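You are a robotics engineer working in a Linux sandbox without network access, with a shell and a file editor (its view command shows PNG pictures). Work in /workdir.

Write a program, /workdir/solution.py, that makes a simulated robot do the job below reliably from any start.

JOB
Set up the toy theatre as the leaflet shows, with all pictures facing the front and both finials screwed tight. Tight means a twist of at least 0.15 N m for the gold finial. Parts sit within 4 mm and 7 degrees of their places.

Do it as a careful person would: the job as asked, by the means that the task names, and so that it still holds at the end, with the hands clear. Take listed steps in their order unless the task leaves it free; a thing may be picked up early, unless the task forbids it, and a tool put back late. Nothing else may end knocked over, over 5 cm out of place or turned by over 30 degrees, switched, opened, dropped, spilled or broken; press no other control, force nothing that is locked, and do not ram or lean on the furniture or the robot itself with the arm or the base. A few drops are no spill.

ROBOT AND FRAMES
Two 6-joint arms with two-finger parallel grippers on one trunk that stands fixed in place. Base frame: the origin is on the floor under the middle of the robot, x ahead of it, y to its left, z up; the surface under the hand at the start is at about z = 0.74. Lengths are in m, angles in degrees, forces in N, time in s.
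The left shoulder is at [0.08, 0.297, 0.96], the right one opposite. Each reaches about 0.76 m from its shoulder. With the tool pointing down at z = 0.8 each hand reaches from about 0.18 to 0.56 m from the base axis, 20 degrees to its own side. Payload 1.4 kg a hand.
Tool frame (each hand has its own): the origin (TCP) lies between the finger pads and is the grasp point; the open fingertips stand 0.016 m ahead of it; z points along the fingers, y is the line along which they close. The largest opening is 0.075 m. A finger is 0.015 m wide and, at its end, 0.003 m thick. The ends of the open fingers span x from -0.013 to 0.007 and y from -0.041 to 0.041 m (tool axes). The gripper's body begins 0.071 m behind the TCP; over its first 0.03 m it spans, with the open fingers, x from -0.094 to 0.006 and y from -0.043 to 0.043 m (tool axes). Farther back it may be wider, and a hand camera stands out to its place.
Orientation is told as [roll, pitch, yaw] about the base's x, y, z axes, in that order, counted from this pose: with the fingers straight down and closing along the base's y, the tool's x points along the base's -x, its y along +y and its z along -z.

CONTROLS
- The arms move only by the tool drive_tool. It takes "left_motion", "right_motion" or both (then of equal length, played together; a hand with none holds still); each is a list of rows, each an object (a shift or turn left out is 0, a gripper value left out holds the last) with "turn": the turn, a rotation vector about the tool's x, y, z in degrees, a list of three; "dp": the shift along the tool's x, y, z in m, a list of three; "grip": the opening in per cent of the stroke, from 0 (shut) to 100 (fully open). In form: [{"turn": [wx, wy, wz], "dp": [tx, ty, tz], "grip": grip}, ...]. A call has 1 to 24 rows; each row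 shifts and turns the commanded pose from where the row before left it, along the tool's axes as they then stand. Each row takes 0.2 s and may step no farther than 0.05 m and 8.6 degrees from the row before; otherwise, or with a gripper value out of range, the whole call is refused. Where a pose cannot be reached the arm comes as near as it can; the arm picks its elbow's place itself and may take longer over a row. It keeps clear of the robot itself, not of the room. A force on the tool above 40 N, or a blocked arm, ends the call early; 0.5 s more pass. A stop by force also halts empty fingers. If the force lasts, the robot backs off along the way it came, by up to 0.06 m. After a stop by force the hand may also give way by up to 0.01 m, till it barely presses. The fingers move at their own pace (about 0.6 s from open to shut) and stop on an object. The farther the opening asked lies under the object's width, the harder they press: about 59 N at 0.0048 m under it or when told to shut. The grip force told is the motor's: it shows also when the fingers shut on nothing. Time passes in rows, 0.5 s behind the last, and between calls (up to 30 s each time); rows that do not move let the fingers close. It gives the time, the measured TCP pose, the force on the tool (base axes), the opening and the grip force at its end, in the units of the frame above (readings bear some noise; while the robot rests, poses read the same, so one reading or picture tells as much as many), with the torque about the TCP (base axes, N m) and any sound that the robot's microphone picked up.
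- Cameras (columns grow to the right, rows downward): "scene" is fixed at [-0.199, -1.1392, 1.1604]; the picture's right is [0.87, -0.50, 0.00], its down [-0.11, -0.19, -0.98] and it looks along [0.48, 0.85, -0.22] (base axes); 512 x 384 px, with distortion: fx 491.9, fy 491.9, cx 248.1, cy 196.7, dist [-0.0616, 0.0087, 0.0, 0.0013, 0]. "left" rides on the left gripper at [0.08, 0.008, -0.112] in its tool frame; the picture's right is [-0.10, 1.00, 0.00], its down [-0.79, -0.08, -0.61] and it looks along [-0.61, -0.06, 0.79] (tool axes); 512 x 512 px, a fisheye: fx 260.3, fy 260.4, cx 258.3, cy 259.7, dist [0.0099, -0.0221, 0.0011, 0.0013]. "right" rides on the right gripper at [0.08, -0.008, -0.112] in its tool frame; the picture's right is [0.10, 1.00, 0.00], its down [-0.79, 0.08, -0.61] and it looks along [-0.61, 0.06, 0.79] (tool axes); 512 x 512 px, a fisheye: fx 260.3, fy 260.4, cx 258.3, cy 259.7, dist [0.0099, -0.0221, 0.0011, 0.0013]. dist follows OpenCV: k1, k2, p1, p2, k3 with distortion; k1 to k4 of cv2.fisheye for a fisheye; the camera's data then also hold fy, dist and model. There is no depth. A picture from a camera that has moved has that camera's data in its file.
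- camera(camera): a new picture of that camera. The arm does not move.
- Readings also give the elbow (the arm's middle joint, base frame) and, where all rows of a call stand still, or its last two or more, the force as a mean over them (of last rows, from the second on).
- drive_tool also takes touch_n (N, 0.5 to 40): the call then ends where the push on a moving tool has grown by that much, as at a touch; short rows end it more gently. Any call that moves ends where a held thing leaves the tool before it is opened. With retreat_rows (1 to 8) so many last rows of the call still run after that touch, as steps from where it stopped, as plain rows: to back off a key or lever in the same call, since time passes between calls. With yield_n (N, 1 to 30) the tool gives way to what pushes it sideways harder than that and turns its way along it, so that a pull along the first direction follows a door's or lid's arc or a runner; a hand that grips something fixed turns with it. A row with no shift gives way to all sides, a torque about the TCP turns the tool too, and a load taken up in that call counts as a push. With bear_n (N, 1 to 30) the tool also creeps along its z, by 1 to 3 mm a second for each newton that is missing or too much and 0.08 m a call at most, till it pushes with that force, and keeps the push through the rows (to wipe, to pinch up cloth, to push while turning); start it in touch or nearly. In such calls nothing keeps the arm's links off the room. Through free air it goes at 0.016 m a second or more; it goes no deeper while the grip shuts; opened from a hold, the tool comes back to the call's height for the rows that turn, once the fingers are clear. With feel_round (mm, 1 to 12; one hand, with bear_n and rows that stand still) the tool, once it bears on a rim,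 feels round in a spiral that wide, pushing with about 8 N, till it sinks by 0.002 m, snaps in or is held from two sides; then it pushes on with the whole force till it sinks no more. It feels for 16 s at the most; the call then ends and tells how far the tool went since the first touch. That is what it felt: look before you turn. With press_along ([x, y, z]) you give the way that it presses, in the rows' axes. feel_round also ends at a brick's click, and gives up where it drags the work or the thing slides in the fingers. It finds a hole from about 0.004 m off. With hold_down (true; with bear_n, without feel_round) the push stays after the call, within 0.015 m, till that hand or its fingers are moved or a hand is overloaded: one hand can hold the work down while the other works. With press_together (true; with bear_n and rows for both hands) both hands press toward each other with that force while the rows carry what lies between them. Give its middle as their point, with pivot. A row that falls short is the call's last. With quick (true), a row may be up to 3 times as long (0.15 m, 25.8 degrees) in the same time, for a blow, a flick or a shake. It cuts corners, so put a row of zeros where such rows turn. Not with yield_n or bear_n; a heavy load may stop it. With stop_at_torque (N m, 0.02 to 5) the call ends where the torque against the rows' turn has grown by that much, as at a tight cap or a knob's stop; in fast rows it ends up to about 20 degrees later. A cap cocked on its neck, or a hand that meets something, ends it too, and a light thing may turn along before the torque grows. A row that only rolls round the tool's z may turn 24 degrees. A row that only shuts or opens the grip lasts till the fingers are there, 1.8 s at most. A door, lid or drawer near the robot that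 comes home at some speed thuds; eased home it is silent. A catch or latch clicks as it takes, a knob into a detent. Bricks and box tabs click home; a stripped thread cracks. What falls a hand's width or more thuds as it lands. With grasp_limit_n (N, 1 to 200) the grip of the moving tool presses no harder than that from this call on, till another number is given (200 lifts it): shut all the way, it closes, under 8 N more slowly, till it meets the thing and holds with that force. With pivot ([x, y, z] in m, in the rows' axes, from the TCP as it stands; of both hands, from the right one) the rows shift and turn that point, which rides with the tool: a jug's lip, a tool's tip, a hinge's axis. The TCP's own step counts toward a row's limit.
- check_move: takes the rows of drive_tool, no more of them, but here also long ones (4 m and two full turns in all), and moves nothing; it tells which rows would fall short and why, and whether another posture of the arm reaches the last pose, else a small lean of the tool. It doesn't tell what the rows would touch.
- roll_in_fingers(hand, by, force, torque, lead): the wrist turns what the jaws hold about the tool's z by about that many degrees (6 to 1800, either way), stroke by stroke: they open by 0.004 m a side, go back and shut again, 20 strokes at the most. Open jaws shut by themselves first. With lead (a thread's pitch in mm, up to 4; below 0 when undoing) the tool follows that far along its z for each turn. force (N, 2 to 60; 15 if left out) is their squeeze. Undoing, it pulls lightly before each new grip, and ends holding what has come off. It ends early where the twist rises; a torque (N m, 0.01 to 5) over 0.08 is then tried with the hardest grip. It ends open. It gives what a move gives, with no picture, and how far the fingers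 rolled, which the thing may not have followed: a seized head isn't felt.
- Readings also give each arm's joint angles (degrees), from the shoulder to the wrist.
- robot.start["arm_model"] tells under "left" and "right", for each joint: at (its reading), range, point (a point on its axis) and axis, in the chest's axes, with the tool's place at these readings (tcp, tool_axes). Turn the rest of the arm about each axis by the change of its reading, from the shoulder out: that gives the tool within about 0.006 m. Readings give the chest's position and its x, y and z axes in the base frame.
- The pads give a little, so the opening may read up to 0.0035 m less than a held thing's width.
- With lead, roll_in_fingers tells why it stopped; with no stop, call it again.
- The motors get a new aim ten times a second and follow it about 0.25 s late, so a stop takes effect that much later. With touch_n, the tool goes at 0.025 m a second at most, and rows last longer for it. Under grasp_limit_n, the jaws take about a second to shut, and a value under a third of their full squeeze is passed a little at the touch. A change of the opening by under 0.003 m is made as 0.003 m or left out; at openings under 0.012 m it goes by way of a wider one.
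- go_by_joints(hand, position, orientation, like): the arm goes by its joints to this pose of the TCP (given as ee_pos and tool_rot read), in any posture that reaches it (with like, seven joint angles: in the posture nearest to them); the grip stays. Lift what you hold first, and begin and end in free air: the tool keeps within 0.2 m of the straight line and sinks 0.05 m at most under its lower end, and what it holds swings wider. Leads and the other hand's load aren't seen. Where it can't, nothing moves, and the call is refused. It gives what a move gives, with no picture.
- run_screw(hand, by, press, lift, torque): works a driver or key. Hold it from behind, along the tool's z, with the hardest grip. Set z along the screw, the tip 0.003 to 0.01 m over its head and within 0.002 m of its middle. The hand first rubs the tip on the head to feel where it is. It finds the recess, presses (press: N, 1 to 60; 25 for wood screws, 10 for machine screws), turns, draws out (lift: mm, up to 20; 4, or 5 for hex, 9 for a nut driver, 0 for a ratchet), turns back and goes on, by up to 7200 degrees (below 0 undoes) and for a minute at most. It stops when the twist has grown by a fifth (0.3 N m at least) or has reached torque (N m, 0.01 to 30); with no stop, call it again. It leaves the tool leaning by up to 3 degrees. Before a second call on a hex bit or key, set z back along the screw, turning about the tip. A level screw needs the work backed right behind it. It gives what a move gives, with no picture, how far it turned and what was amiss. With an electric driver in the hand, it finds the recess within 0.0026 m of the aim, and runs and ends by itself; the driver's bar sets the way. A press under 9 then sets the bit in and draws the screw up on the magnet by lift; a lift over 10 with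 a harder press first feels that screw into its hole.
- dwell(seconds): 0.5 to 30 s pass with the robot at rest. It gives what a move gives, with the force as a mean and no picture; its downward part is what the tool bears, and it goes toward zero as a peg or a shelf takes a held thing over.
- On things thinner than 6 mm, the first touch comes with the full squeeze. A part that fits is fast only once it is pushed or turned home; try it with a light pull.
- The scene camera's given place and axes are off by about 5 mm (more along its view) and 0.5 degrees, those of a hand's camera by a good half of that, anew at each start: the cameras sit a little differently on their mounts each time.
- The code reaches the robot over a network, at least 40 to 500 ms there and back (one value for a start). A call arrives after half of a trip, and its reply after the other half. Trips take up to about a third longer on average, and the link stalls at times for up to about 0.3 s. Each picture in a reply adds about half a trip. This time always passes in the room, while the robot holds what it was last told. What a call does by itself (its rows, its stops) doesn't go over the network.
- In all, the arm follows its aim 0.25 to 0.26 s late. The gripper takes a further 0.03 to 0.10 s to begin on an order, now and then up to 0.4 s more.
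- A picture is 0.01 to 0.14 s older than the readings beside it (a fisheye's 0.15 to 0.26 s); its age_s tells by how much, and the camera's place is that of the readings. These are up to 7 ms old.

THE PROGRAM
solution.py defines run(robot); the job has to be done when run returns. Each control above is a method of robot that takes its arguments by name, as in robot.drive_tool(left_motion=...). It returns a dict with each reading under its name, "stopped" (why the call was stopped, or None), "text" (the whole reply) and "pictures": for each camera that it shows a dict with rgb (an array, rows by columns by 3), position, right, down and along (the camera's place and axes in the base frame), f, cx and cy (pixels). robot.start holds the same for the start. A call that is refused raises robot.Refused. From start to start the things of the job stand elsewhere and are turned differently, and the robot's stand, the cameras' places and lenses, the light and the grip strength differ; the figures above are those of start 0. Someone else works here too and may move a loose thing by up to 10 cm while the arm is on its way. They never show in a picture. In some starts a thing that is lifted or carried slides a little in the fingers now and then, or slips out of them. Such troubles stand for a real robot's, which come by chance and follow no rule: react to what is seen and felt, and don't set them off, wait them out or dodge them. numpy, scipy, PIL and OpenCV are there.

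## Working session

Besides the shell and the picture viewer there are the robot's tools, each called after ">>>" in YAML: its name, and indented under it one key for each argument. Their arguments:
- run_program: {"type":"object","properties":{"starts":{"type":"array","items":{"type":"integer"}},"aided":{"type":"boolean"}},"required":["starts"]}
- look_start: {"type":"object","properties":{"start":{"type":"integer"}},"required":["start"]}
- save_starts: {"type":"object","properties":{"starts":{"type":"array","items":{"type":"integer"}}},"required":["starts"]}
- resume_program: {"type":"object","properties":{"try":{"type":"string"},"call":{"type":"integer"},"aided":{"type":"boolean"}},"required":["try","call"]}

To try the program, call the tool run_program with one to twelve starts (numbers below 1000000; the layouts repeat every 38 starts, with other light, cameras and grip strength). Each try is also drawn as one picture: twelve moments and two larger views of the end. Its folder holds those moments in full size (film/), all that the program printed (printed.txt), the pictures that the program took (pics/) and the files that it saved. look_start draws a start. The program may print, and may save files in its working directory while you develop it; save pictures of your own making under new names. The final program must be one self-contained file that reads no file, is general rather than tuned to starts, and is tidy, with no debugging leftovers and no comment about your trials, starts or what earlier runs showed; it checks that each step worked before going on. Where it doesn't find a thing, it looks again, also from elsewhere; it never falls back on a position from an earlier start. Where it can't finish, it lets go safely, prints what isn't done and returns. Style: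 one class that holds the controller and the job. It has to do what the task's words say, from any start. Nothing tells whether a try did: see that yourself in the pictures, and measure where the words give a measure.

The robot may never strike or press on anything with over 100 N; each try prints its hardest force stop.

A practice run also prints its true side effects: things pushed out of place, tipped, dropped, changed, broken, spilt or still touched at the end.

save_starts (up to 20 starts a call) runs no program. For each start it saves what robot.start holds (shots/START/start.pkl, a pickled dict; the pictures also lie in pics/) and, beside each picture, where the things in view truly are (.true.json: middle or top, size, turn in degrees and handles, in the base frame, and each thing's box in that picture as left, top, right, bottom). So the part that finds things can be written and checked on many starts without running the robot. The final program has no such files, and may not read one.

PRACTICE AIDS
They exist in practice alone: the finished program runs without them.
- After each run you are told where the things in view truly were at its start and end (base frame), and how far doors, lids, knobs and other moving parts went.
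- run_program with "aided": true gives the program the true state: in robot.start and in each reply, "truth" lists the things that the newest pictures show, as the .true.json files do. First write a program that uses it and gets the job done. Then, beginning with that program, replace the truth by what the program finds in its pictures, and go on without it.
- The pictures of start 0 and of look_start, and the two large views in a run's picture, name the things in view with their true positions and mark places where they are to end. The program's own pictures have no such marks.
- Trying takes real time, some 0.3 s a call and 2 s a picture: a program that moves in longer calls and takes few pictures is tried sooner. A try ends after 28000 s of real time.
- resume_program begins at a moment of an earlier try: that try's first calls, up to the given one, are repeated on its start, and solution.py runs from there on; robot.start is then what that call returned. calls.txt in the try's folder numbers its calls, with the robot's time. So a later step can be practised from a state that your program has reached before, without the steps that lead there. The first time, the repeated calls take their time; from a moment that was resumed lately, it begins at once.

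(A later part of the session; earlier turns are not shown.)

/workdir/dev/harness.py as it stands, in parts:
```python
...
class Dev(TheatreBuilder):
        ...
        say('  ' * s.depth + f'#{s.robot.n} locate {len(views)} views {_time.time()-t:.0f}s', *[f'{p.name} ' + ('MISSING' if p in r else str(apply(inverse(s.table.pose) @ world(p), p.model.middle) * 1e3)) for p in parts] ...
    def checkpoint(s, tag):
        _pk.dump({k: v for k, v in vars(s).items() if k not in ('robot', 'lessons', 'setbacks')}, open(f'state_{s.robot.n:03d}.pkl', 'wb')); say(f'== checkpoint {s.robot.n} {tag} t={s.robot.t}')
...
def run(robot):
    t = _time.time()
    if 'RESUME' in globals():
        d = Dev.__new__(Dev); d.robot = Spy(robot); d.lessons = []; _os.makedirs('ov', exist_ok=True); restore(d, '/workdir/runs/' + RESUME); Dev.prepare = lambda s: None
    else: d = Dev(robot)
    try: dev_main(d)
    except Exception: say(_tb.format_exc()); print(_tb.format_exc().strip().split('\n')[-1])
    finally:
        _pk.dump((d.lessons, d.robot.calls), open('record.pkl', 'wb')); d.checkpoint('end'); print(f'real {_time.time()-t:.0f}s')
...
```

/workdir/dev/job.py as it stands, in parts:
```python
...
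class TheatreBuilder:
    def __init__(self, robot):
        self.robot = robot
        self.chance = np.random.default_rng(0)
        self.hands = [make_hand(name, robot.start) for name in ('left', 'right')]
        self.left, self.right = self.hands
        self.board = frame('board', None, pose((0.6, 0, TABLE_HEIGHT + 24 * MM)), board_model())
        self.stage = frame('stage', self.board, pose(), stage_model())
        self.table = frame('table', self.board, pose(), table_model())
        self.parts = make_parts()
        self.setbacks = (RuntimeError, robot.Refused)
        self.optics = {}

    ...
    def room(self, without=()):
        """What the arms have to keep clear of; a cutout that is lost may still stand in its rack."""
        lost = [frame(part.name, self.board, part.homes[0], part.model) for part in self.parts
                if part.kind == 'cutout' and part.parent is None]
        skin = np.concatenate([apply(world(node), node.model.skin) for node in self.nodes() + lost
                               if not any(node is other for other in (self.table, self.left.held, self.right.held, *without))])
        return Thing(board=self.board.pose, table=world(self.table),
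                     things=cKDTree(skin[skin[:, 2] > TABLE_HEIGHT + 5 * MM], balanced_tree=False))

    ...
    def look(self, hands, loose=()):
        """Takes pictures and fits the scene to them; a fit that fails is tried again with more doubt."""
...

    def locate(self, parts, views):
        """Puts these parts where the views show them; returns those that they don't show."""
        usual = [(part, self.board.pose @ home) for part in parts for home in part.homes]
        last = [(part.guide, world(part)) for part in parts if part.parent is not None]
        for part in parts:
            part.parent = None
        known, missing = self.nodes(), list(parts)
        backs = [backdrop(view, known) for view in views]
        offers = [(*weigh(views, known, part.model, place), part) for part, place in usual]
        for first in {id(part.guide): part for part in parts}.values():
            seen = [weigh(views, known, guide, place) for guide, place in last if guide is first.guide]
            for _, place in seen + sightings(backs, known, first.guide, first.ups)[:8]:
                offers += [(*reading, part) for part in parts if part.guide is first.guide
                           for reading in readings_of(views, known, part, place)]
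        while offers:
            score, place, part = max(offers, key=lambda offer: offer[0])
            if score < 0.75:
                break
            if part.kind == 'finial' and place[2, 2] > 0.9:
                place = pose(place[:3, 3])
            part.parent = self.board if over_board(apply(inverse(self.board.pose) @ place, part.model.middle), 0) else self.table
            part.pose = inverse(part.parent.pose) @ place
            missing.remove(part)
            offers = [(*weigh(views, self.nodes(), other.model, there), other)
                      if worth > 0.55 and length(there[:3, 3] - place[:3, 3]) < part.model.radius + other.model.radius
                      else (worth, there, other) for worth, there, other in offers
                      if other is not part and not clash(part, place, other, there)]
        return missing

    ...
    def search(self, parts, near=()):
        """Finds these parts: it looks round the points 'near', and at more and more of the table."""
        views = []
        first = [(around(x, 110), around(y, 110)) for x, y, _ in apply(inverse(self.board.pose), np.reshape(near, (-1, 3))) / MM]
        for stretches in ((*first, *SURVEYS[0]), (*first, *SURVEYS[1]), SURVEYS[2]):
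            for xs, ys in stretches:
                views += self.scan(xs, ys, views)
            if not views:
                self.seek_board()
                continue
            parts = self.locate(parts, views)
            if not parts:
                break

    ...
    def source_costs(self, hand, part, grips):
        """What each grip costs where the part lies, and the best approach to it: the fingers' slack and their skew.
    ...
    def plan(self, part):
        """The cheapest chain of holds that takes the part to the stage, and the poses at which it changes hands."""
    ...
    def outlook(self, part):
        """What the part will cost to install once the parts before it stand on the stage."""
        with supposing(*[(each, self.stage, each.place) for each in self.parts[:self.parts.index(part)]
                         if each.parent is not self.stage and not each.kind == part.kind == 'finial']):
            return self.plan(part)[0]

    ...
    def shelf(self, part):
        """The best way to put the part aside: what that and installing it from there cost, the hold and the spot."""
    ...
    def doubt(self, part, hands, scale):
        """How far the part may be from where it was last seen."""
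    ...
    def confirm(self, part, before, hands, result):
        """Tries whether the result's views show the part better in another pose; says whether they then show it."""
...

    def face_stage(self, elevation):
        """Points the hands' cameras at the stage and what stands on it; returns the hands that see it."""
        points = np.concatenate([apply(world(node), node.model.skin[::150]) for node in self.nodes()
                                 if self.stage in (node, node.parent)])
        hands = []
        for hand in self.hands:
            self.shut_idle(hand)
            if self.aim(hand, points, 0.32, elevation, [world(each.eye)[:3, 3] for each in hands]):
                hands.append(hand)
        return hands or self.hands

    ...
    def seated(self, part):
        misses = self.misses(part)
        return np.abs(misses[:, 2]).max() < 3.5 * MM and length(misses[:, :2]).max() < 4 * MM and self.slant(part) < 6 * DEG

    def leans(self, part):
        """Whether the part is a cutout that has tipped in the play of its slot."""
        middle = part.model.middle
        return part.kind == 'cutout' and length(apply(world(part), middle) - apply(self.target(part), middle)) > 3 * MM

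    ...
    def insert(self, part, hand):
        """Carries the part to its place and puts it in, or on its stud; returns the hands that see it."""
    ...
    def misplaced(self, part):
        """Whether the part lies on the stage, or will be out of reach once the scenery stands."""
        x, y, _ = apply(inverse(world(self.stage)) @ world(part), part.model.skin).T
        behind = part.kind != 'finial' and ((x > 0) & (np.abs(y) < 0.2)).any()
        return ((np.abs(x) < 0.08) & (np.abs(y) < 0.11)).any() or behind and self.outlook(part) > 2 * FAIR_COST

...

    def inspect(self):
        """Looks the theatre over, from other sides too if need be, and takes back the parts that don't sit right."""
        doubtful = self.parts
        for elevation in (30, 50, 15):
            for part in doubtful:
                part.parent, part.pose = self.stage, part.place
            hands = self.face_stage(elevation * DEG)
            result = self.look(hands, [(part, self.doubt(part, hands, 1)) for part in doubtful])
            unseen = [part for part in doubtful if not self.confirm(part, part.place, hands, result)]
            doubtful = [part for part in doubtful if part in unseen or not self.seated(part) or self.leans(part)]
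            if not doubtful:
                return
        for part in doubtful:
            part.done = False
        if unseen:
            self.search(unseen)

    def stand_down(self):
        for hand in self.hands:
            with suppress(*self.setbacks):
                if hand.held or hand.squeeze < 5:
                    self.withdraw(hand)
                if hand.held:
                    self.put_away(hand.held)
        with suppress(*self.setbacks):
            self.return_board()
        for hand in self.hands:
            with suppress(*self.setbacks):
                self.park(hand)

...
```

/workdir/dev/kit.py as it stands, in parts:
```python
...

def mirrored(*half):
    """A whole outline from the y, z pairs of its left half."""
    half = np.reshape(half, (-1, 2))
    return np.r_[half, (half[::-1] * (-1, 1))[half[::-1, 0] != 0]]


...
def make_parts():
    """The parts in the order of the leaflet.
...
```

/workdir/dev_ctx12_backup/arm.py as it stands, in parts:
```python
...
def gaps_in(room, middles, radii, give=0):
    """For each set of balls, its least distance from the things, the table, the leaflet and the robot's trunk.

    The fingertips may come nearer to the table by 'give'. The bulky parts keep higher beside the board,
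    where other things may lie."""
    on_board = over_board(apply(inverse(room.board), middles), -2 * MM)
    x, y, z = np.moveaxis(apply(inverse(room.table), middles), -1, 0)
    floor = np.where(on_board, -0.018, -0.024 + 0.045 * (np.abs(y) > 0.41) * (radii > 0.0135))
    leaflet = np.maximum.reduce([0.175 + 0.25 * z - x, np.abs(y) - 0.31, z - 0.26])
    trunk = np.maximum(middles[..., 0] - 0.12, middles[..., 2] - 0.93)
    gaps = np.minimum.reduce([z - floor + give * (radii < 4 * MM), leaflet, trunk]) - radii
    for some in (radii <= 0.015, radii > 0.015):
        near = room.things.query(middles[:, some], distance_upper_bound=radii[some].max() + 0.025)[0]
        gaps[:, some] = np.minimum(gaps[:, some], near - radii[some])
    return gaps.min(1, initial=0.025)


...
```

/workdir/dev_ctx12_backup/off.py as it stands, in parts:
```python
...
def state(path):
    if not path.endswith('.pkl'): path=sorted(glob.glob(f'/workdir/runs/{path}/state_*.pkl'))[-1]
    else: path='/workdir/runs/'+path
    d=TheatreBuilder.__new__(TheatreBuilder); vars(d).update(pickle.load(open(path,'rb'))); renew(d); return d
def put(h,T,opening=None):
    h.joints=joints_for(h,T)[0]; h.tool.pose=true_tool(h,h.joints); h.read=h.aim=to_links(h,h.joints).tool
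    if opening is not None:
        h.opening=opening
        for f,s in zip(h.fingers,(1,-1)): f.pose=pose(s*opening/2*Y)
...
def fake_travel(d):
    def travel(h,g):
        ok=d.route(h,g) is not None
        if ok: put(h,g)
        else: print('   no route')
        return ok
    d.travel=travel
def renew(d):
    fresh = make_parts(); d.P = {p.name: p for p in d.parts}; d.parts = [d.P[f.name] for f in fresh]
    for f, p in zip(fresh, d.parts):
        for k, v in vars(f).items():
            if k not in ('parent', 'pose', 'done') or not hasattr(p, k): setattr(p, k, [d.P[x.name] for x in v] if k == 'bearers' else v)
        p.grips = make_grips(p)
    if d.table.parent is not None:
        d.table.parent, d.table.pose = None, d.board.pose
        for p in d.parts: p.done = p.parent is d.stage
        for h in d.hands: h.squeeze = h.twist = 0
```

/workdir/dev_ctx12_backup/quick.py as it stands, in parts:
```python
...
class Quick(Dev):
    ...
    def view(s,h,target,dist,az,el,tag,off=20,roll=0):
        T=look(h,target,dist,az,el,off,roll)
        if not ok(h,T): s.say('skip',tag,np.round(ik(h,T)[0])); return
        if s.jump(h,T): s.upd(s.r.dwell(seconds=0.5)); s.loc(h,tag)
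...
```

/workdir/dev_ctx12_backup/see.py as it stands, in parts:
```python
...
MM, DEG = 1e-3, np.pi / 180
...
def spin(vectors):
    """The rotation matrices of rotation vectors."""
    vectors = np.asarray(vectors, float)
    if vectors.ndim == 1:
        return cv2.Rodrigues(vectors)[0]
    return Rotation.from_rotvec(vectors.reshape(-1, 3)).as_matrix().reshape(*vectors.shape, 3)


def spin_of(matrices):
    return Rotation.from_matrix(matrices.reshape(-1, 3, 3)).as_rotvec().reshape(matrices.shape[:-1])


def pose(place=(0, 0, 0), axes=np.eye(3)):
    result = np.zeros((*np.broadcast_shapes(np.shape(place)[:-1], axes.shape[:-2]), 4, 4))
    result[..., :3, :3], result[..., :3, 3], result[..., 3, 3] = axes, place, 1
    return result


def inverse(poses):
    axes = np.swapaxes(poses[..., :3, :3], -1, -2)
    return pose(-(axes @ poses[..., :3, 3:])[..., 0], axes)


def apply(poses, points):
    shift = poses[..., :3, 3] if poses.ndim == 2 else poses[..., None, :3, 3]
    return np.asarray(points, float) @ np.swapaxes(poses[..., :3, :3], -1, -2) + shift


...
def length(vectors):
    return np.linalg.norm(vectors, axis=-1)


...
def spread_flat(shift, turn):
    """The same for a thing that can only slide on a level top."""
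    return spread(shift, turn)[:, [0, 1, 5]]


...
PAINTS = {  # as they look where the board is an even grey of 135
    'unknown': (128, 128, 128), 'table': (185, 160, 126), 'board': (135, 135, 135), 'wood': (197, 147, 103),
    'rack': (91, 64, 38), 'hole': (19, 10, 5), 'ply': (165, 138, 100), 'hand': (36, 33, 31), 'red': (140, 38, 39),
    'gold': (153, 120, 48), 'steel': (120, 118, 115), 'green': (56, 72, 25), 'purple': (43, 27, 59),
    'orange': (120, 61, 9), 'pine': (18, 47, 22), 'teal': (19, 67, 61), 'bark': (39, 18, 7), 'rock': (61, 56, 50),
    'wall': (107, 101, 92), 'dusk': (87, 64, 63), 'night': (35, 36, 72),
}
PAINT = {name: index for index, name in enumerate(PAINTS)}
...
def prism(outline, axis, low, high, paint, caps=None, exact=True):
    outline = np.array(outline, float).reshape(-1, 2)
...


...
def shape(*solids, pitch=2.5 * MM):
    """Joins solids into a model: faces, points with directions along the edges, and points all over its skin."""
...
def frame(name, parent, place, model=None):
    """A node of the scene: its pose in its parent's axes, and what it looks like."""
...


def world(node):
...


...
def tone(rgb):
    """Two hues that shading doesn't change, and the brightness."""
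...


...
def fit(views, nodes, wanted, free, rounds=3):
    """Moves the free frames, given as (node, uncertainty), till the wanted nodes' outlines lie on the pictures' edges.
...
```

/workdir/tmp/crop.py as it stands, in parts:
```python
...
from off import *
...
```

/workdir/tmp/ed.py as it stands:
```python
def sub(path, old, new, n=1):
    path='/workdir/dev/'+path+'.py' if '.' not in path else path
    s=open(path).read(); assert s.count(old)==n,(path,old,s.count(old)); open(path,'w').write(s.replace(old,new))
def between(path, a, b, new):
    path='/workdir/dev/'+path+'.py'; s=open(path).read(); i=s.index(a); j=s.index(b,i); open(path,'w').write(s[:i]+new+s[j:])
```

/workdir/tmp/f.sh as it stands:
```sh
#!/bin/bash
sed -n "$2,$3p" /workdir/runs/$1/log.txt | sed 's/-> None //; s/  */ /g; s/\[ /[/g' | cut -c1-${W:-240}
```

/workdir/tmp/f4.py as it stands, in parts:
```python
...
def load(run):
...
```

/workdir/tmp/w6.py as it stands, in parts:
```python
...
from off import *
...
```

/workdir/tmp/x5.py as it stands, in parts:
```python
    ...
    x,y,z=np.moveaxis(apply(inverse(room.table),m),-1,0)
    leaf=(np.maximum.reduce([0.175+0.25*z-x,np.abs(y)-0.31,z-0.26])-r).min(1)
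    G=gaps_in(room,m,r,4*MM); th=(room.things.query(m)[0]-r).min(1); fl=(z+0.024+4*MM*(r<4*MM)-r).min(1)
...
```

```bash
cd /workdir && sed -i 's/leaflet = np.maximum.reduce(\[0.175 + 0.25 \* z - x, np.abs(y) - 0.31, z - 0.26\])/leaflet = np.maximum.reduce([0.9 * (0.182 + 0.45 * z - x), np.abs(y + 0.05) - 0.34, z - 0.25])/' dev/arm.py && grep -n 'leaflet =' dev/arm.py && sed -i 's/\[0.175+0.25\*z-x,np.abs(y)-0.31,z-0.26\]/[0.9*(0.182+0.45*z-x),np.abs(y+0.05)-0.34,z-0.25]/' tmp/x5.py && python tmp/x5.py 036_start125/state_011.pkl | sed 's/np.float64//g' | cut -c1-260; python tmp/w6.py 036_start125/state_011.pkl | head -1
```

```text
196:    leaflet = np.maximum.reduce([0.9 * (0.182 + 0.45 * z - x), np.abs(y + 0.05) - 0.34, z - 0.25])
axes [[0.04, 0.98, 0.19], [-0.0, -0.19, 0.98], [1.0, -0.03, -0.01]] peg [ 157.7 -292.1  -14.6] stud [ 188.4 -130.   -15.5] board [415.5 -26.7 764. ]
6.0 36 best -15.826224636144426 [((-20.5), (47.3), (6.9), [0.22, -0.05, -0.97], [0.0, 0.0, 156.0], 8), ((-20.5), (47.3), (6.9), [0.22, -0.05, -0.97], [0.0, 0.0, 156.0], 8), ((-19.7), (45.7), (5.9), [0.26, 0.21, -0.94], [0.0, 0.0, 156.0], 26)]
9.6 10 best 4.359902950887314 [((2.5), (21.2), (10.0), [-0.04, 0.0, -1.0], [0.0, 0.0, 4.0], 15), ((-1.9), (21.5), (8.9), [-0.08, -0.25, -0.96], [0.0, 0.0, 4.0], 10), ((4.2), (9.5), (8.7), [0.01, 0.26, -0.97], [0.0, 0.0, 4.0], 17)]
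16.0 68 best -1.038753930693632 [((-1.6), (22.4), (12.3), [-0.04, 0.0, -1.0], [2.0, 0.0, 24.0], 14), ((-14.8), (22.6), (12.3), [-0.04, 0.0, -1.0], [2.0, 0.0, 24.0], 4), ((-6.0), (27.1), (12.2), [-0.04, 0.0, -1.0], [2.0, 0.0, 50.0], 12)]
23.0 26 best -7.548235904417739 [((-8.1), (21.5), (10.1), [-0.04, 0.0, -1.0], [0.0, -4.0, 58.0], 13), ((-7.7), (21.5), (9.1), [0.01, 0.26, -0.97], [0.0, -4.0, 58.0], 11), ((-8.5), (21.8), (9.0), [-0.08, -0.25, -0.96], [0.0, -4.0, 58.0], 4)]
27.5 34 best -2.123651511079881 [((-2.7), (11.4), (10.3), [-0.04, 0.0, -1.0], [0.0, -6.0, 26.0], 17), ((-12.0), (11.5), (10.3), [-0.04, 0.0, -1.0], [0.0, -6.0, 26.0], 7), ((-2.3), (11.3), (9.2), [0.01, 0.26, -0.97], [0.0, -6.0, 26.0], 15)]
40.6 16 best -20.262105576303497 [((-20.8), (18.2), (9.7), [-0.04, 0.0, -1.0], [0.0, -12.0, 133.0], 8), ((-20.4), (18.2), (8.7), [0.01, 0.26, -0.97], [0.0, -12.0, 133.0], 4), ((-20.4), (17.3), (8.4), [0.01, 0.26, -0.97], [0.0, -12.0, 133.0], 13)]
table [ 0.4 -0.   0.8]Traceback (most recent call last):
  File "/workdir/tmp/w6.py", line 14, in <module>
    t=time.time(); c,G,spot=d.shelf(p); print(H.name,pull,out,'shelf %.1f'%c,G and (G.hand.name,G.width,G.slack),f'{time.time()-t:.0f}s',flush=True)
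                                        ~~~~~^^^^^^^^^^^^^^^^^^^^^^^^^^^^^^^^^^^^^^^^^^^^^^^^^^^^^^^^^^^^^^^^^^^^^^^^^^^^^^^^^^^^^^^^^^^^^^^^^^^^^^^
BrokenPipeError: [Errno 32] Broken pipe
Exception ignored on flushing sys.stdout:
BrokenPipeError: [Errno 32] Broken pipe
```

```bash
cd /workdir && cat > tmp/x9.py <<'EOF'
import sys,itertools; sys.path.insert(0,'/workdir/dev')
from off import *
import see, __main__; __main__.Thing=Thing
see.PAINTS['paper']=(190,190,190); see.PAINT['paper']=len(see.PAINT); see.TONES=tone(np.array(list(see.PAINTS.values()),float))
M=shape(prism([(0,0),(125,269),(126,268.5),(1,0)],1,-210,210,'paper'),pitch=6*MM)
for run in sys.argv[1:]:
    parts,views,nodes=pickle.load(open(sorted(glob.glob(run+'/views_*.pkl'))[0],'rb')); nodes=nodes[:3]; B=world(nodes[2]); t=time.time(); offers=[]
    for y,turn in itertools.product((-150,-50,50),(-9,0,9)):
        trial=frame('l',None,B@pose(np.array([195+2*abs(turn),y,-24])*MM,spin(turn*DEG*Z)),M)
        r=fit(views,nodes+[trial],[trial],[(trial,spread_flat(25,4))],4)
        Q=inverse(B)@trial.pose; offers.append((round(r.share['l'],2),r.count['l'],int(Q[0,3]*1e3),int(Q[1,3]*1e3),round(float(spin_of(Q[:3,:3])[2]/DEG),1)))
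    print('L%d'%(int(run.split('start')[1])%38),len(views),f'{time.time()-t:.0f}s',*sorted(offers)[::-1][:4],flush=True)
EOF
python tmp/x9.py runs/036_* runs/035_start{81,95,112}
```

```text
L0 4 1s (0.69, 593, 180, 21, -4.7) (0.69, 591, 183, 21, -5.6) (0.69, 589, 183, 22, -5.7) (0.69, 589, 183, 21, -5.6)
L1 4 1s (0.67, 481, 211, -44, 10.5) (0.66, 481, 211, -44, 10.6) (0.66, 480, 211, -44, 10.5) (0.47, 420, 191, 58, 10.4)
L3 4 1s (0.74, 520, 192, -63, -4.2) (0.74, 518, 192, -63, -4.2) (0.74, 518, 192, -63, -4.2) (0.74, 517, 192, -63, -4.2)
L6 4 1s (0.59, 506, 220, -71, -7.0) (0.58, 506, 220, -71, -7.1) (0.58, 506, 220, -71, -7.2) (0.58, 504, 220, -71, -7.2)
L7 4 1s (0.58, 639, 178, -77, -3.4) (0.58, 639, 178, -77, -3.4) (0.57, 639, 178, -77, -3.4) (0.57, 638, 178, -77, -3.4)
L8 4 1s (0.56, 608, 209, -99, -10.3) (0.56, 606, 209, -99, -10.3) (0.56, 605, 209, -99, -10.3) (0.56, 605, 209, -99, -10.3)
L9 4 2s (0.68, 788, 223, -75, 10.6) (0.68, 788, 223, -75, 10.6) (0.67, 792, 223, -75, 10.6) (0.67, 790, 223, -75, 10.6)
L11 4 1s (0.55, 540, 220, -31, -10.0) (0.55, 537, 220, -31, -9.9) (0.54, 536, 220, -31, -10.0) (0.54, 536, 220, -31, -10.1)
L12 4 2s (0.57, 593, 193, 34, -0.9) (0.57, 592, 193, 34, -0.9) (0.56, 593, 193, 34, -0.9) (0.55, 763, 192, -71, -0.5)
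L15 4 1s (0.73, 757, 166, -160, 0.7) (0.73, 757, 166, -160, 0.7) (0.73, 757, 166, -161, 0.7) (0.57, 646, 164, -56, 0.7)
L28 4 2s (0.61, 692, 215, -16, -13.7) (0.6, 696, 215, -16, -13.9) (0.6, 688, 214, -16, -13.5) (0.46, 582, 236, 85, -13.7)
L33 4 1s (0.6, 605, 215, -59, -12.2) (0.6, 603, 215, -59, -12.2) (0.49, 598, 204, -59, -8.6) (0.45, 431, 238, 43, -13.0)
L5 3 1s (0.58, 170, 218, 100, -5.1) (0.56, 169, 219, 100, -5.4) (0.54, 294, 209, -5, -4.5) (0.54, 291, 209, -5, -4.5)
L19 3 1s (0.6, 418, 193, -117, 1.7) (0.6, 418, 193, -117, 1.7) (0.6, 286, 189, -10, 0.5) (0.59, 418, 193, -117, 1.7)
L36 3 1s (0.56, 427, 161, 50, 0.4) (0.56, 426, 161, 50, 0.4) (0.56, 425, 161, 50, 0.5) (0.32, 570, 162, -82, 0.3)
```

```bash
cd /workdir && cat > tmp/e14.py <<'EOF'
from ed import *
sub('see', "'night': (35, 36, 72),", "'night': (35, 36, 72), 'paper': (190, 190, 190),")
sub('kit', '''def mirrored(*half):''', '''def leaflet_model():
    """Origin in the middle of its foot; it leans back on a stand."""
    return shape(prism([(0, 0), (125, 269), (126, 268.5), (1, 0)], 1, -210, 210, 'paper'), pitch=6 * MM)


def mirrored(*half):''')
between('arm', '''    x, y, z = np.moveaxis(apply(inverse(room.table), middles), -1, 0)''', '''    trunk = ''', '''    x, y, z = np.moveaxis(apply(inverse(room.leaflet.pose), middles), -1, 0)
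    leaflet = np.maximum.reduce([0.42 * z - 0.9 * x - 2 * MM, np.abs(y) - room.leaflet.half_width, z - 0.275])
    x, y, z = np.moveaxis(apply(inverse(room.table), middles), -1, 0)
    floor = np.where(on_board, -0.018, -0.024 + 0.045 * (np.abs(y) > 0.41) * (radii > 0.0135))
''')
sub('job', '''        self.parts = make_parts()
        self.setbacks''', '''        self.leaflet = Thing(pose=pose((0.165, -0.05, -0.024)), half_width=0.34, evidence=60)
        self.parts = make_parts()
        self.setbacks''')
sub('job', '''        return Thing(board=self.board.pose, table=world(self.table),
''', '''        return Thing(board=self.board.pose, table=world(self.table), leaflet=self.leaflet,
''')
sub('arm', '''    x, y, z = np.moveaxis(apply(inverse(room.leaflet.pose), middles), -1, 0)''', '''    x, y, z = np.moveaxis(apply(inverse(room.table @ room.leaflet.pose), middles), -1, 0)''')
sub('job', '''    def locate(self, parts, views):''', '''    def find_leaflet(self, views):
        """Narrows the room that is kept for the leaflet behind the board down to where the views show it."""
        for y, turn in np.mgrid[-150:51:100, -9:10:9].reshape(2, -1).T:
            trial = frame('trial', self.table, pose(MM * np.array([195 + 2 * abs(turn), y, -24]), spin(turn * DEG * Z)), leaflet_model())
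            result = fit(views, self.nodes() + [trial], [trial], [(trial, spread_flat(25, 4))], 4)
            evidence = (result.share['trial'] - 0.3) * result.count['trial']
            if evidence > self.leaflet.evidence:
                self.leaflet = Thing(pose=trial.pose, half_width=0.22, evidence=evidence)

    def locate(self, parts, views):''')
sub('job', '''            parts = self.locate(parts, views)
''', '''            self.find_leaflet(views)
            parts = self.locate(parts, views)
''')
for f in ('harness','off'):
    sub(f, '''    if d.table.parent is not None:''', '''    if not hasattr(d, 'leaflet'): d.leaflet = Thing(pose=pose((0.165, -0.05, -0.024)), half_width=0.34, evidence=60)
    if d.table.parent is not None:''')
sub('harness', '''    def checkpoint(s, tag):''', '''    def find_leaflet(s, views):
        super().find_leaflet(views); say('  ' * s.depth + 'leaflet', s.leaflet.pose[:2, 3] * 1e3, spin_of(s.leaflet.pose[:3, :3])[2:] / DEG, round(s.leaflet.evidence))
    def checkpoint(s, tag):''')
EOF
PYTHONPATH=tmp python tmp/e14.py; cat > tmp/x10.py <<'EOF'
import sys; sys.path.insert(0,'/workdir/dev')
from off import *
import __main__; __main__.Thing=Thing
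d=state(sys.argv[1]); p=d.P[sys.argv[3]]
views=pickle.load(open('/workdir/runs/'+sys.argv[2],'rb'))[1]; d.find_leaflet(views); print(d.leaflet.pose[:3,3]*1e3,d.leaflet.evidence)
for h in d.hands:
    c,a=d.source_costs(h,p,p.grips)
    for w in np.unique(p.grips.widths):
        s=np.flatnonzero((p.grips.widths==w)&np.isfinite(c))
        if len(s): k=s[c[s].argmin()]; print(f'{h.name[0]}{round(w*1e3)} n{len(s)} c{c[k]:.1f} s{a[k][0]*1e3:.1f}')
c,H=d.plan(p); print('plan',c,[(h.hand.name,h.width) for h in H]); print('outlook',d.outlook(p),d.misplaced(p))
t=time.time(); c,G,spot=d.shelf(p); print('shelf %.1f'%c,G and (G.hand.name,G.width,G.slack),f'{time.time()-t:.0f}s',flush=True)
EOF
python tmp/x10.py 036_start125/state_011.pkl 036_start125/views_011.pkl 'left post'
```

```text
[220.2 -31.  -24. ] 131.89999999999998
l6 n6 c6.1 s3.0
r6 n16 c3.1 s7.0
r10 n4 c2.3 s7.0
r16 n12 c0.9 s7.0
r23 n2 c9.1 s3.0
r28 n16 c4.8 s7.0
plan 3.24283508706502 [('right', np.float64(0.016)), ('left', np.float64(0.016))]
outlook 3.24283508706502 False
shelf 4.2 ('right', np.float64(0.016), np.float64(0.007)) 12s
```

```bash
cd /workdir && cat build.py | head -40; python build.py 036_start117/state_769.pkl && python -c "import solution" && echo ok
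```

```text
import sys,re
def body(n): return re.sub(r'^from (see|kit|arm|find|plan|job) import \*\n+','',open(f'/workdir/dev/{n}.py').read(),flags=re.M).strip('\n')
import os
src='\n\n\n'.join(body(n) for n in('see','kit','arm','find','plan','job') if os.path.exists(f'/workdir/dev/{n}.py'))+'\n'
if len(sys.argv)>1:
    main=open(sys.argv[1]).read() if sys.argv[1].endswith('.py') else (f'RESUME={sys.argv[1]!r}\n' if '/' in sys.argv[1] else '')+'def dev_main(d): d.build()\n'
    src+='\n\n'+open('/workdir/dev/harness.py').read()+main
open('/workdir/solution.py','w').write(src); compile(src,'solution.py','exec')
ok
```

```bash
cd /workdir && sed -i "s/Dev.prepare = lambda s: None/Dev.prepare = lambda s: all(p.done for p in s.parts) and s.inspect()/" dev/harness.py && python build.py 036_start117/state_769.pkl
```

```text
(no output)
```

>>> resume_program:
  try: "036_start117"
  call: 769

```text
start 117: the program ran to its end; ended at 1483 s after 11 calls; force stops 0; side effects: none; picture: runs/038_start117/film.png
truly, at the start (base frame, m): flower bank cutout middle [0.333, 0.22, 0.765], turned -90.0 degrees; creature cutout middle [0.387, 0.219, 0.796], turned -90.0 degrees; oak tree cutout middle [0.443, 0.27, 0.804], turned -90.0 degrees; pine tree cutout middle [0.443, 0.17, 0.8], turned -90.0 degrees; tower cutout middle [0.44, -0.315, 0.81], turned -90.0 degrees; mountain cutout middle [0.501, 0.22, 0.791], turned -90.0 degrees; night sky cutout middle [0.559, 0.22, 0.815], turned -90.0 degrees; left curtain post middle [0.321, -0.074, 0.754], turned 0.0 degrees; right curtain post middle [0.347, -0.44, 0.752], turned -134.0 degrees; theatre arch middle [0.445, -0.2, 0.774], turned -180.0 degrees; gold finial middle [0.35, -0.265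, 0.759], turned -90.0 degrees; gold finial middle [0.35, -0.345, 0.759], turned -90.0 degrees; theatre parts board middle [0.445, -0.03, 0.752], turned -90.0 degrees; theatre stage middle [0.47, -0.03, 0.755], turned -90.0 degrees
truly, at the end (base frame, m): flower bank cutout middle [0.42, -0.03, 0.772], turned -91.0 degrees; creature cutout middle [0.444, -0.034, 0.804], turned -90.0 degrees; oak tree cutout middle [0.469, 0.028, 0.811], turned -91.0 degrees; pine tree cutout middle [0.468, -0.102, 0.807], turned -90.0 degrees; tower cutout middle [0.492, -0.078, 0.82], turned -90.0 degrees; mountain cutout middle [0.516, -0.031, 0.799], turned -90.0 degrees; night sky cutout middle [0.54, -0.031, 0.823], turned -90.0 degrees; left curtain post middle [0.4, 0.057, 0.835], turned -93.0 degrees; right curtain post middle [0.4, -0.116, 0.835], turned -93.0 degrees; theatre arch middle [0.397, -0.03, 0.909], turned -90.0 degrees; gold finial middle [0.4, 0.07, 0.921], turned 48.0 degrees; gold finial middle [0.398, -0.129, 0.921], turned -57.0 degrees; folded red t-shirt middle [0.6, -0.564, 0.771], turned -89.0 degrees; theatre stage middle [0.47, -0.03, 0.755], turned -90.0 degrees; theatre parts board middle [0.445, -0.03, 0.752], turned -90.0 degrees; folded red t-shirt middle [0.61, -0.56, 0.75], turned -91.0 degrees
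The theatre is set up.
real 34s
```

```bash
cd /workdir && W=200 tmp/f.sh 038_start117 1 60 | grep -v '^ *#[0-9]* [<>] \(aim\|travel\)'
```

```text
#769 > inspect
 #769 > face_stage 0.5236
 #771 < set_opening right 0 0.7s F[0.4 0.8 -0.8] w0.0
 #772 < face_stage -> [left,right] 11.1s 
 #774 align ok 1.1s [(1792, 0.79), (2099, 0.8)] {'stage': (469, 0.9), 'flower bank': (160, 0.88), 'creature': (243, 0.8), 'pine tree': (208, 0.7), 'oak tree': (217, 0.81), 'tower': (321, 0.64), 'mount
 flo seen 0.73 col 0.55 sh 0.88 miss [0.1 0. 0. 0.1 0. -0.1] tilt [0.1 -0.6 -0. ]
 cre seen 0.88 col 0.53 sh 0.84 miss [-0. -0.8 -0.6 -0.1 -0.6 4.2] tilt [-5.2 -0.3 -0.1]
 pin seen 0.79 col 0.40 sh 0.76 miss [-0.4 -0.1 0.1 -0.2 -0. 0.1] tilt [-0. 0.1 0.5]
 oak seen 0.79 col 0.32 sh 0.81 miss [0.3 -0. 0.1 0.1 -0. 0.1] tilt [-0. -0. -0.3]
 tow seen 0.80 col 0.33 sh 0.69 miss [-0.1 -1. 0.8 0.2 -1. -0.2] tilt [1.5 0.2 0.5]
 mou seen 0.82 col 0.17 sh 0.80 miss [-0. -0. -0. 0.1 -0. -0. ] tilt [0. 0.1 0. ]
 nig seen 0.90 col 0.27 sh 0.78 miss [0.1 0. 0.1 0. 0. 0.2] tilt [-0. 0.1 -0. ]
 lef seen 0.89 col 0.48 sh 0.81 miss [0.1 -0.1 0.3 -0. -0.1 0.2] tilt [0.2 -0.5 -0.6]
 rig seen 0.81 col 0.56 sh 0.85 miss [0.1 0.1 0.3 0. 0.1 0.1] tilt [0.9 -0.1 -0.4]
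 arc seen 0.70 col 0.50 sh 0.86 miss [-0.7 0.2 0.3 -0.3 0.2 -0.7] tilt [0.3 0.5 0.1]
 rig seen 0.96 col 0.50 sh 0.82 miss [-1.3 2.8 1.5 -1.3 2.8 1.5] tilt [-0. 0. 0.1]
 lef seen 0.87 col 0.48 sh 0.78 miss [-0.3 0. 0.5 -0.3 0. 0.5] tilt [-0. 0. 0.]
 #774 > face_stage 0.8727
 #776 < face_stage -> [left,right] 8.0s 
 #778 align ok 0.3s [(678, 0.86), (824, 0.81)] {'stage': (488, 0.86), 'creature': (197, 0.85)} l[0.4 0.2 -0.8 -0.1 0.1 -0.2] r[0.4 -0.8 -0.6 0.1 -0.1 0.1] pt[-0.2 0. 0. -0. -0.1 0. ]
 cre seen 0.94 col 0.58 sh 0.85 miss [-0.2 0. 0. -0.1 0. 0. ] tilt [-0. -0.1 0. ]
#778 < inspect 27.1s 
#778 > stand_down
 #778 > return_board
 #778 < return_board 0.0s 
 #778 > park left
 #779 < park -> True 2.8s 
 #779 > park right
 #780 < park -> True 2.2s 
#780 < stand_down 5.0s 
== checkpoint 780 end t=1482.5
```

```bash
cd /workdir && python tmp/crop.py tmp/c.jpg 038_start117 tower 170 773 774 777 778 && python -c "
import cv2; im=cv2.imread('tmp/c.jpg'); cv2.imwrite('tmp/c.jpg',im)"
```

```text
(no output)
```

View /workdir/tmp/c.jpg

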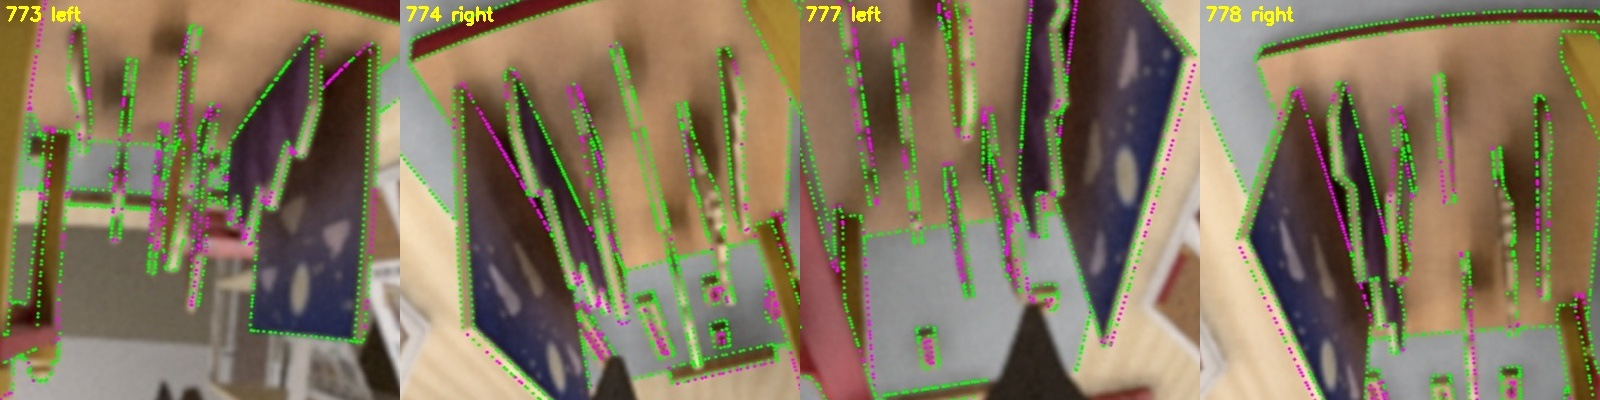

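```bash
cd /workdir && cat > tmp/e15.py <<'EOF'
from ed import *
sub('job', '''    def face_stage(self, elevation):
        """Points the hands' cameras at the stage and what stands on it; returns the hands that see it."""''', '''    def face_stage(self, elevation, apart=()):
        """Points the cameras at the stage and what stands on it, not from the places 'apart'; returns the hands that see it."""''')
sub('job', '''elevation, [world(each.eye)[:3, 3] for each in hands]):''', '''elevation, [*apart, *(world(each.eye)[:3, 3] for each in hands)]):''')
between('job', '    def inspect(self', '    def stand_down(self', '''    def inspect(self):
        """Looks the theatre over from several sides, and takes back the parts that don't sit right."""
        for part in self.parts:
            part.parent, part.pose = self.stage, part.place
        loose = [(part, self.doubt(part, self.hands, 1)) for part in self.parts]
        views, wings = [], apply(world(self.stage), [(0, y, z) for y in (-0.3, 0.3) for z in (0.15, 0.35)])
        unseen = doubtful = self.parts
        for elevation in (30, 45, 20, 55):
            result = self.look(self.face_stage(elevation * DEG, [*wings, *(view.eye.pose[:3, 3] for view in views)]), loose)
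            views += result.views if result.good else []
            if len(views) > 2:
                result = Thing(**vars(fit(views, self.nodes(), self.parts, loose)), views=views, good=True)
                unseen = [part for part in self.parts if not self.confirm(part, part.place, self.hands, result)]
                doubtful = [part for part in self.parts if part in unseen or not self.seated(part) or self.leans(part)]
                if not doubtful or len(views) > 4:
                    break
        for part in doubtful:
            part.done = False
        if unseen:
            self.search(unseen)

''')
EOF
PYTHONPATH=tmp python tmp/e15.py; cat > tmp/x11.py <<'EOF'
import sys; sys.path.insert(0,'/workdir/dev')
from off import *
import __main__; __main__.Thing=Thing
for run in sys.argv[1:]:
    d=state(run); fake_travel(d); d.shut_idle=lambda h: put(h,h.tool.pose,0.0); cams=[]; S=world(d.stage); out=[]
    wings=apply(S,[(0,y,z) for y in(-0.3,0.3) for z in (0.15,0.35)])
    for e in (30,45,20):
        for h in d.face_stage(e*DEG,[*wings,*cams]):
            c=world(h.eye)[:3,3]; cams.append(c); q=apply(inverse(S),c)-0.07*Z
            out.append(f'{h.name[0]} az{np.degrees(np.arctan2(q[1],-q[0])):.0f} el{np.degrees(np.arcsin(q[2]/length(q))):.0f} r{length(q):.2f}')
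    print(run,S[:2,3].round(2),' | '.join(out))
EOF
python tmp/x11.py 036_start117 036_start121 036_start114 036_start120 035_start112
```

```text
036_start117 [ 0.5 -0. ] l az-2 el25 r0.32 | r az-48 el11 r0.32 | l az22 el35 r0.30 | r az-118 el52 r0.30 | l az37 el11 r0.32 | r az-117 el27 r0.34
036_start121 [0.4 0. ] l az11 el32 r0.31 | r az-38 el28 r0.31 | l az121 el64 r0.30 | r az-120 el39 r0.30 | l az48 el17 r0.31 | r az-111 el11 r0.31
036_start114 [0.5 0. ] l az-8 el17 r0.31 | r az-43 el37 r0.30 | l az22 el35 r0.31 | r az-84 el61 r0.34 | l az48 el11 r0.31 | r az-97 el12 r0.32
036_start120 [ 0.5 -0.1] l az-1 el19 r0.31 | r az-48 el10 r0.32 | l az8 el54 r0.30 | r az-120 el55 r0.29 | l az114 el12 r0.31 | r az38 el24 r0.31
035_start112 [0.6 0. ] l az1 el30 r0.31 | r az-42 el12 r0.32 | l az19 el37 r0.30 | r az-88 el41 r0.34 | l az48 el10 r0.33 | r az-5 el10 r0.35
```

```bash
cd /workdir && python build.py 036_start117/state_769.pkl
```

```text
(no output)
```

>>> resume_program:
  try: "036_start117"
  call: 769

```text
start 117: the program ran to its end; ended at 1576 s after 43 calls; force stops 0; side effects: none; picture: runs/039_start117/film.png
truly, at the start (base frame, m): flower bank cutout middle [0.333, 0.22, 0.765], turned -90.0 degrees; creature cutout middle [0.387, 0.219, 0.796], turned -90.0 degrees; oak tree cutout middle [0.443, 0.27, 0.804], turned -90.0 degrees; pine tree cutout middle [0.443, 0.17, 0.8], turned -90.0 degrees; tower cutout middle [0.44, -0.315, 0.81], turned -90.0 degrees; mountain cutout middle [0.501, 0.22, 0.791], turned -90.0 degrees; night sky cutout middle [0.559, 0.22, 0.815], turned -90.0 degrees; left curtain post middle [0.321, -0.074, 0.754], turned 0.0 degrees; right curtain post middle [0.347, -0.44, 0.752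], turned -134.0 degrees; theatre arch middle [0.445, -0.2, 0.774], turned -180.0 degrees; gold finial middle [0.35, -0.265, 0.759], turned -90.0 degrees; gold finial middle [0.35, -0.345, 0.759], turned -90.0 degrees; theatre parts board middle [0.445, -0.03, 0.752], turned -90.0 degrees; theatre stage middle [0.47, -0.03, 0.755], turned -90.0 degrees
truly, at the end (base frame, m): flower bank cutout middle [0.42, -0.03, 0.772], turned -91.0 degrees; creature cutout middle [0.444, -0.033, 0.804], turned -90.0 degrees; oak tree cutout middle [0.469, 0.028, 0.811], turned -91.0 degrees; pine tree cutout middle [0.468, -0.102, 0.807], turned -90.0 degrees; tower cutout middle [0.492, -0.072, 0.817], turned -90.0 degrees; mountain cutout middle [0.516, -0.031, 0.799], turned -90.0 degrees; night sky cutout middle [0.54, -0.03, 0.823], turned -90.0 degrees; left curtain post middle [0.4, 0.057, 0.834], turned -93.0 degrees; right curtain post middle [0.4, -0.116, 0.834], turned -93.0 degrees; theatre arch middle [0.399, -0.03, 0.908], turned -90.0 degrees; gold finial middle [0.401, 0.07, 0.921], turned 48.0 degrees; gold finial middle [0.4, -0.129, 0.921], turned -57.0 degrees; folded red t-shirt middle [0.6, -0.564, 0.771], turned -89.0 degrees; theatre stage middle [0.47, -0.03, 0.755], turned -90.0 degrees; theatre parts board middle [0.445, -0.03, 0.752], turned -90.0 degrees; folded red t-shirt middle [0.61, -0.56, 0.75], turned -91.0 degrees
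The theatre is set up.
real 177s
```

```bash
cd /workdir && W=130 tmp/f.sh 039_start117 1 200 | grep -v '^ *#[0-9]* [<>] \(aim\|travel\|face\|park\|set_op\)\|align ok' | cut -c1-120
```

```text
#769 > inspect
 flo seen 0.76 col 0.38 sh 0.83 miss [-0.7 -0.1 0. -0.9 -0.1 -0.1] tilt [0. 1.4 -0.1]
 cre seen 0.81 col 0.34 sh 0.72 miss [-0. -0.4 0.3 -0.1 -0.4 0.4] tilt [-0.1 0.2 -0.1]
 pin seen 0.84 col 0.26 sh 0.77 miss [0.1 -0.2 -0. 0. -0.2 -0.1] tilt [0.1 -0.2 -0.2]
 oak seen 0.87 col 0.48 sh 0.85 miss [0.2 -0. 0.4 -0.1 -0. 0.4] tilt [-0.1 0.1 -0.6]
 tow seen 0.88 col 0.20 sh 0.68 miss [0.2 0.5 4.6 -0.1 0.7 1.1] tilt [5.4 0. -0.4]
 mou seen 0.23 col 0.21 sh 0.73 miss [0.1 -0.5 -0.1 -0.2 -0.5 -0.1] tilt [-0. 0.2 -0.1]
 nig seen 0.93 col 0.44 sh 0.73 miss [0.1 -0. -0.1 0.4 -0. 0.1] tilt [-0.1 -0.1 0.1]
 lef seen 0.79 col 0.44 sh 0.86 miss [0.4 -0.2 -0.2 0.3 -0.2 -0.2] tilt [0.2 -0.5 -0.7]
 rig seen 0.73 col 0.37 sh 0.86 miss [0.6 0.5 -0.1 0.2 0.5 -0.1] tilt [-0.1 -0.5 -1.8]
 arc seen 0.86 col 0.35 sh 0.72 miss [-0.4 -0.3 0.3 1. -0.3 0.1] tilt [0.1 -0.1 0.4]
 rig seen 0.96 col 0.47 sh 0.85 miss [-0.3 -0.1 0.9 -0.3 -0.1 0.9] tilt [-0. -0. -0.3]
 lef seen 0.95 col 0.49 sh 0.74 miss [-0. 0. 0.6 -0. 0. 0.6] tilt [0. -0. 0.1]
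 flo seen 0.79 col 0.37 sh 0.86 miss [-0.9 -0.3 0.1 -1. -0.3 -0. ] tilt [0.1 1.7 -0.1]
 cre seen 0.83 col 0.32 sh 0.72 miss [-0.1 -0.8 0.2 -0.2 -0.8 0.5] tilt [-0.3 0.1 -0. ]
 pin seen 0.86 col 0.28 sh 0.83 miss [-0.2 -0.3 0.1 -0.2 -0.3 -0. ] tilt [0.3 0.1 0.1]
 oak seen 0.87 col 0.44 sh 0.85 miss [-0. -0.3 0.4 -0.1 -0.3 0.4] tilt [-0.1 0.2 -0.2]
 tow seen 0.86 col 0.16 sh 0.70 miss [0.1 0.3 4.5 0.1 0.5 0.9] tilt [5.4 0. 0.1]
 mou seen 0.55 col 0.17 sh 0.76 miss [-0.3 -0.8 0.1 -0.2 -0.8 0.2] tilt [-0.1 0.3 0.1]
 nig seen 0.93 col 0.38 sh 0.77 miss [0.1 -0.3 -0. 0.4 -0.3 0. ] tilt [-0. -0.1 0.1]
 lef seen 0.78 col 0.40 sh 0.89 miss [0.6 -0.5 0. 0.4 -0.5 -0. ] tilt [0.2 -0.7 -1. ]
 rig seen 0.87 col 0.46 sh 0.82 miss [0.5 0.5 -0.5 -0. 0.5 -0.5] tilt [0. -0.5 -2.9]
 arc seen 0.86 col 0.32 sh 0.72 miss [-0.2 0.1 0.3 0.7 0.1 0.5] tilt [-0. -0.3 0.2]
 rig seen 0.95 col 0.49 sh 0.81 miss [-0.4 0.1 0.8 -0.4 0.1 0.8] tilt [-0. -0. -0.2]
 lef seen 0.96 col 0.47 sh 0.74 miss [0.2 -0.2 0.4 0.2 -0.2 0.4] tilt [-0. -0. 0.]
#782 < inspect 60.2s 
== checkpoint 782 tower t=1497.1
#782 > install tower
 #782 plan tower 0.6 r4 2s
 #782 > take tower thing
 tow seen 0.81 col 0.59 sh 0.94 miss [0.1 0.4 4.6 -0. 0.5 1. ] tilt [5.4 0. -0.2]
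 #786 < move right [493.9 -99.7 898.2] 1.4s F[0.1 -0.1 1.2] w17.9 err[2. 2.2 1.8 0.2 -0.4 0.5]
 tow seen 0.85 col 0.55 sh 0.96 miss [0.1 0.4 4.6 -0.1 0.6 1. ] tilt [5.4 0.1 -0.4]
 #788 < move right [494. -89. 870.2] 1.6s F[0.4 0.3 0.4] w17.9 err[0.3 0.6 -0.2 0. 0.1 0.2]
 tow seen 0.89 col 0.54 sh 0.90 miss [0.1 0.4 4.6 -0.1 0.6 1. ] tilt [5.4 0.1 -0.4]
 #790 < take 17.2s 
 #790 > stand_by tower right array
 #791 < stand_by -> [right,left] 21.2s 
 tow seen 0.80 col 0.35 sh 0.87 miss [-0. -0.3 3.9 -0.2 -0.2 0.5] tilt [5. 0.3 -0.3]
 #793 > press_home tower right [right,left]
 #794 < move right [494.1 -78.2 864.6] 0.002 10.1s F[-2.8 -1.5 1.3] w3.0 err[0. 0.2 3.4 -0.4 0.2 0.1]
 tow seen 0.75 col 0.35 sh 0.88 miss [0.1 -0.7 -0.1 -0. -0.7 0. ] tilt [-0.1 0.1 -0.2]
 #796 < press_home -> True 13.2s 
 #797 < move right [494.2 -77.9 868.3] 0.002 6.1s F[-2. -0.7 -0.5] w3.0 err[0.1 0.1 1.5 -0.2 0. 0.4]
 #799 < move right [494.8 -92.9 917.6] 3.0s F[-1.1 0.6 -0.1] w13.1 err[0. 0.9 -0.3 -0.3 0.3 0.6]
 tow seen 0.89 col 0.35 sh 0.87 miss [-0.2 -0.2 0.7 0.1 -0.2 0.8] tilt [-0.2 0. 0.5]
#801 < install 70.1s 
== checkpoint 801 step t=1537.1
#801 > return_board
#801 < return_board 0.0s 
== checkpoint 801 step t=1537.1
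#801 > inspect
 flo seen 0.79 col 0.38 sh 0.91 miss [-0.5 -0.3 0.1 -0.7 -0.3 -0. ] tilt [0. 1.2 -0.1]
 cre seen 0.86 col 0.35 sh 0.71 miss [-0.1 -0.4 -0. 0.1 -0.3 -0.1] tilt [0. 0.1 0.3]
 pin seen 0.84 col 0.32 sh 0.81 miss [-0.3 -0.2 0.1 -0.3 -0.2 0.1] tilt [0.2 0.3 -0.1]
 oak seen 0.83 col 0.46 sh 0.89 miss [0.2 -0.2 0.2 0.2 -0.2 0.2] tilt [-0. 0.1 0.1]
 tow seen 0.83 col 0.24 sh 0.85 miss [0.1 -0. 0.2 0.1 -0. 0.1] tilt [0. 0.1 -0. ]
 mou seen 0.78 col 0.27 sh 0.81 miss [-0.1 -0.4 0.1 0. -0.4 0.3] tilt [-0.1 0.1 0.1]
 nig seen 0.84 col 0.36 sh 0.87 miss [0.1 0.1 -0.5 0.2 0.1 -0.2] tilt [-0.1 0. 0. ]
 lef seen 0.69 col 0.38 sh 0.88 miss [0.6 -0.1 -0.1 0.5 -0.1 -0.1] tilt [0. -0.2 -0.7]
 rig seen 0.67 col 0.44 sh 0.87 miss [0.7 0.2 -0. 0.3 0.2 0. ] tilt [-0.2 0.1 -2.1]
 arc seen 0.80 col 0.42 sh 0.80 miss [0. -0.1 -0.2 0.7 -0.1 -0.2] tilt [-0. 0.7 0.2]
 rig seen 0.96 col 0.59 sh 0.73 miss [-0.7 0.1 1.7 -0.7 0.1 1.7] tilt [0. 0. -0.2]
 lef seen 0.97 col 0.55 sh 0.81 miss [0.2 0. 1.5 0.2 0. 1.5] tilt [-0. 0. -0.]
#810 < inspect 37.5s 
#810 > stand_down
 #810 > return_board
 #810 < return_board 0.0s 
#812 < stand_down 7.5s 
== checkpoint 812 end t=1576.0
```

```bash
cd /workdir; python build.py dev && du -sh runs && df -h /workdir | tail -1
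```

```text
17G	runs
/dev/vda        252G   18G   64G  23% /
```

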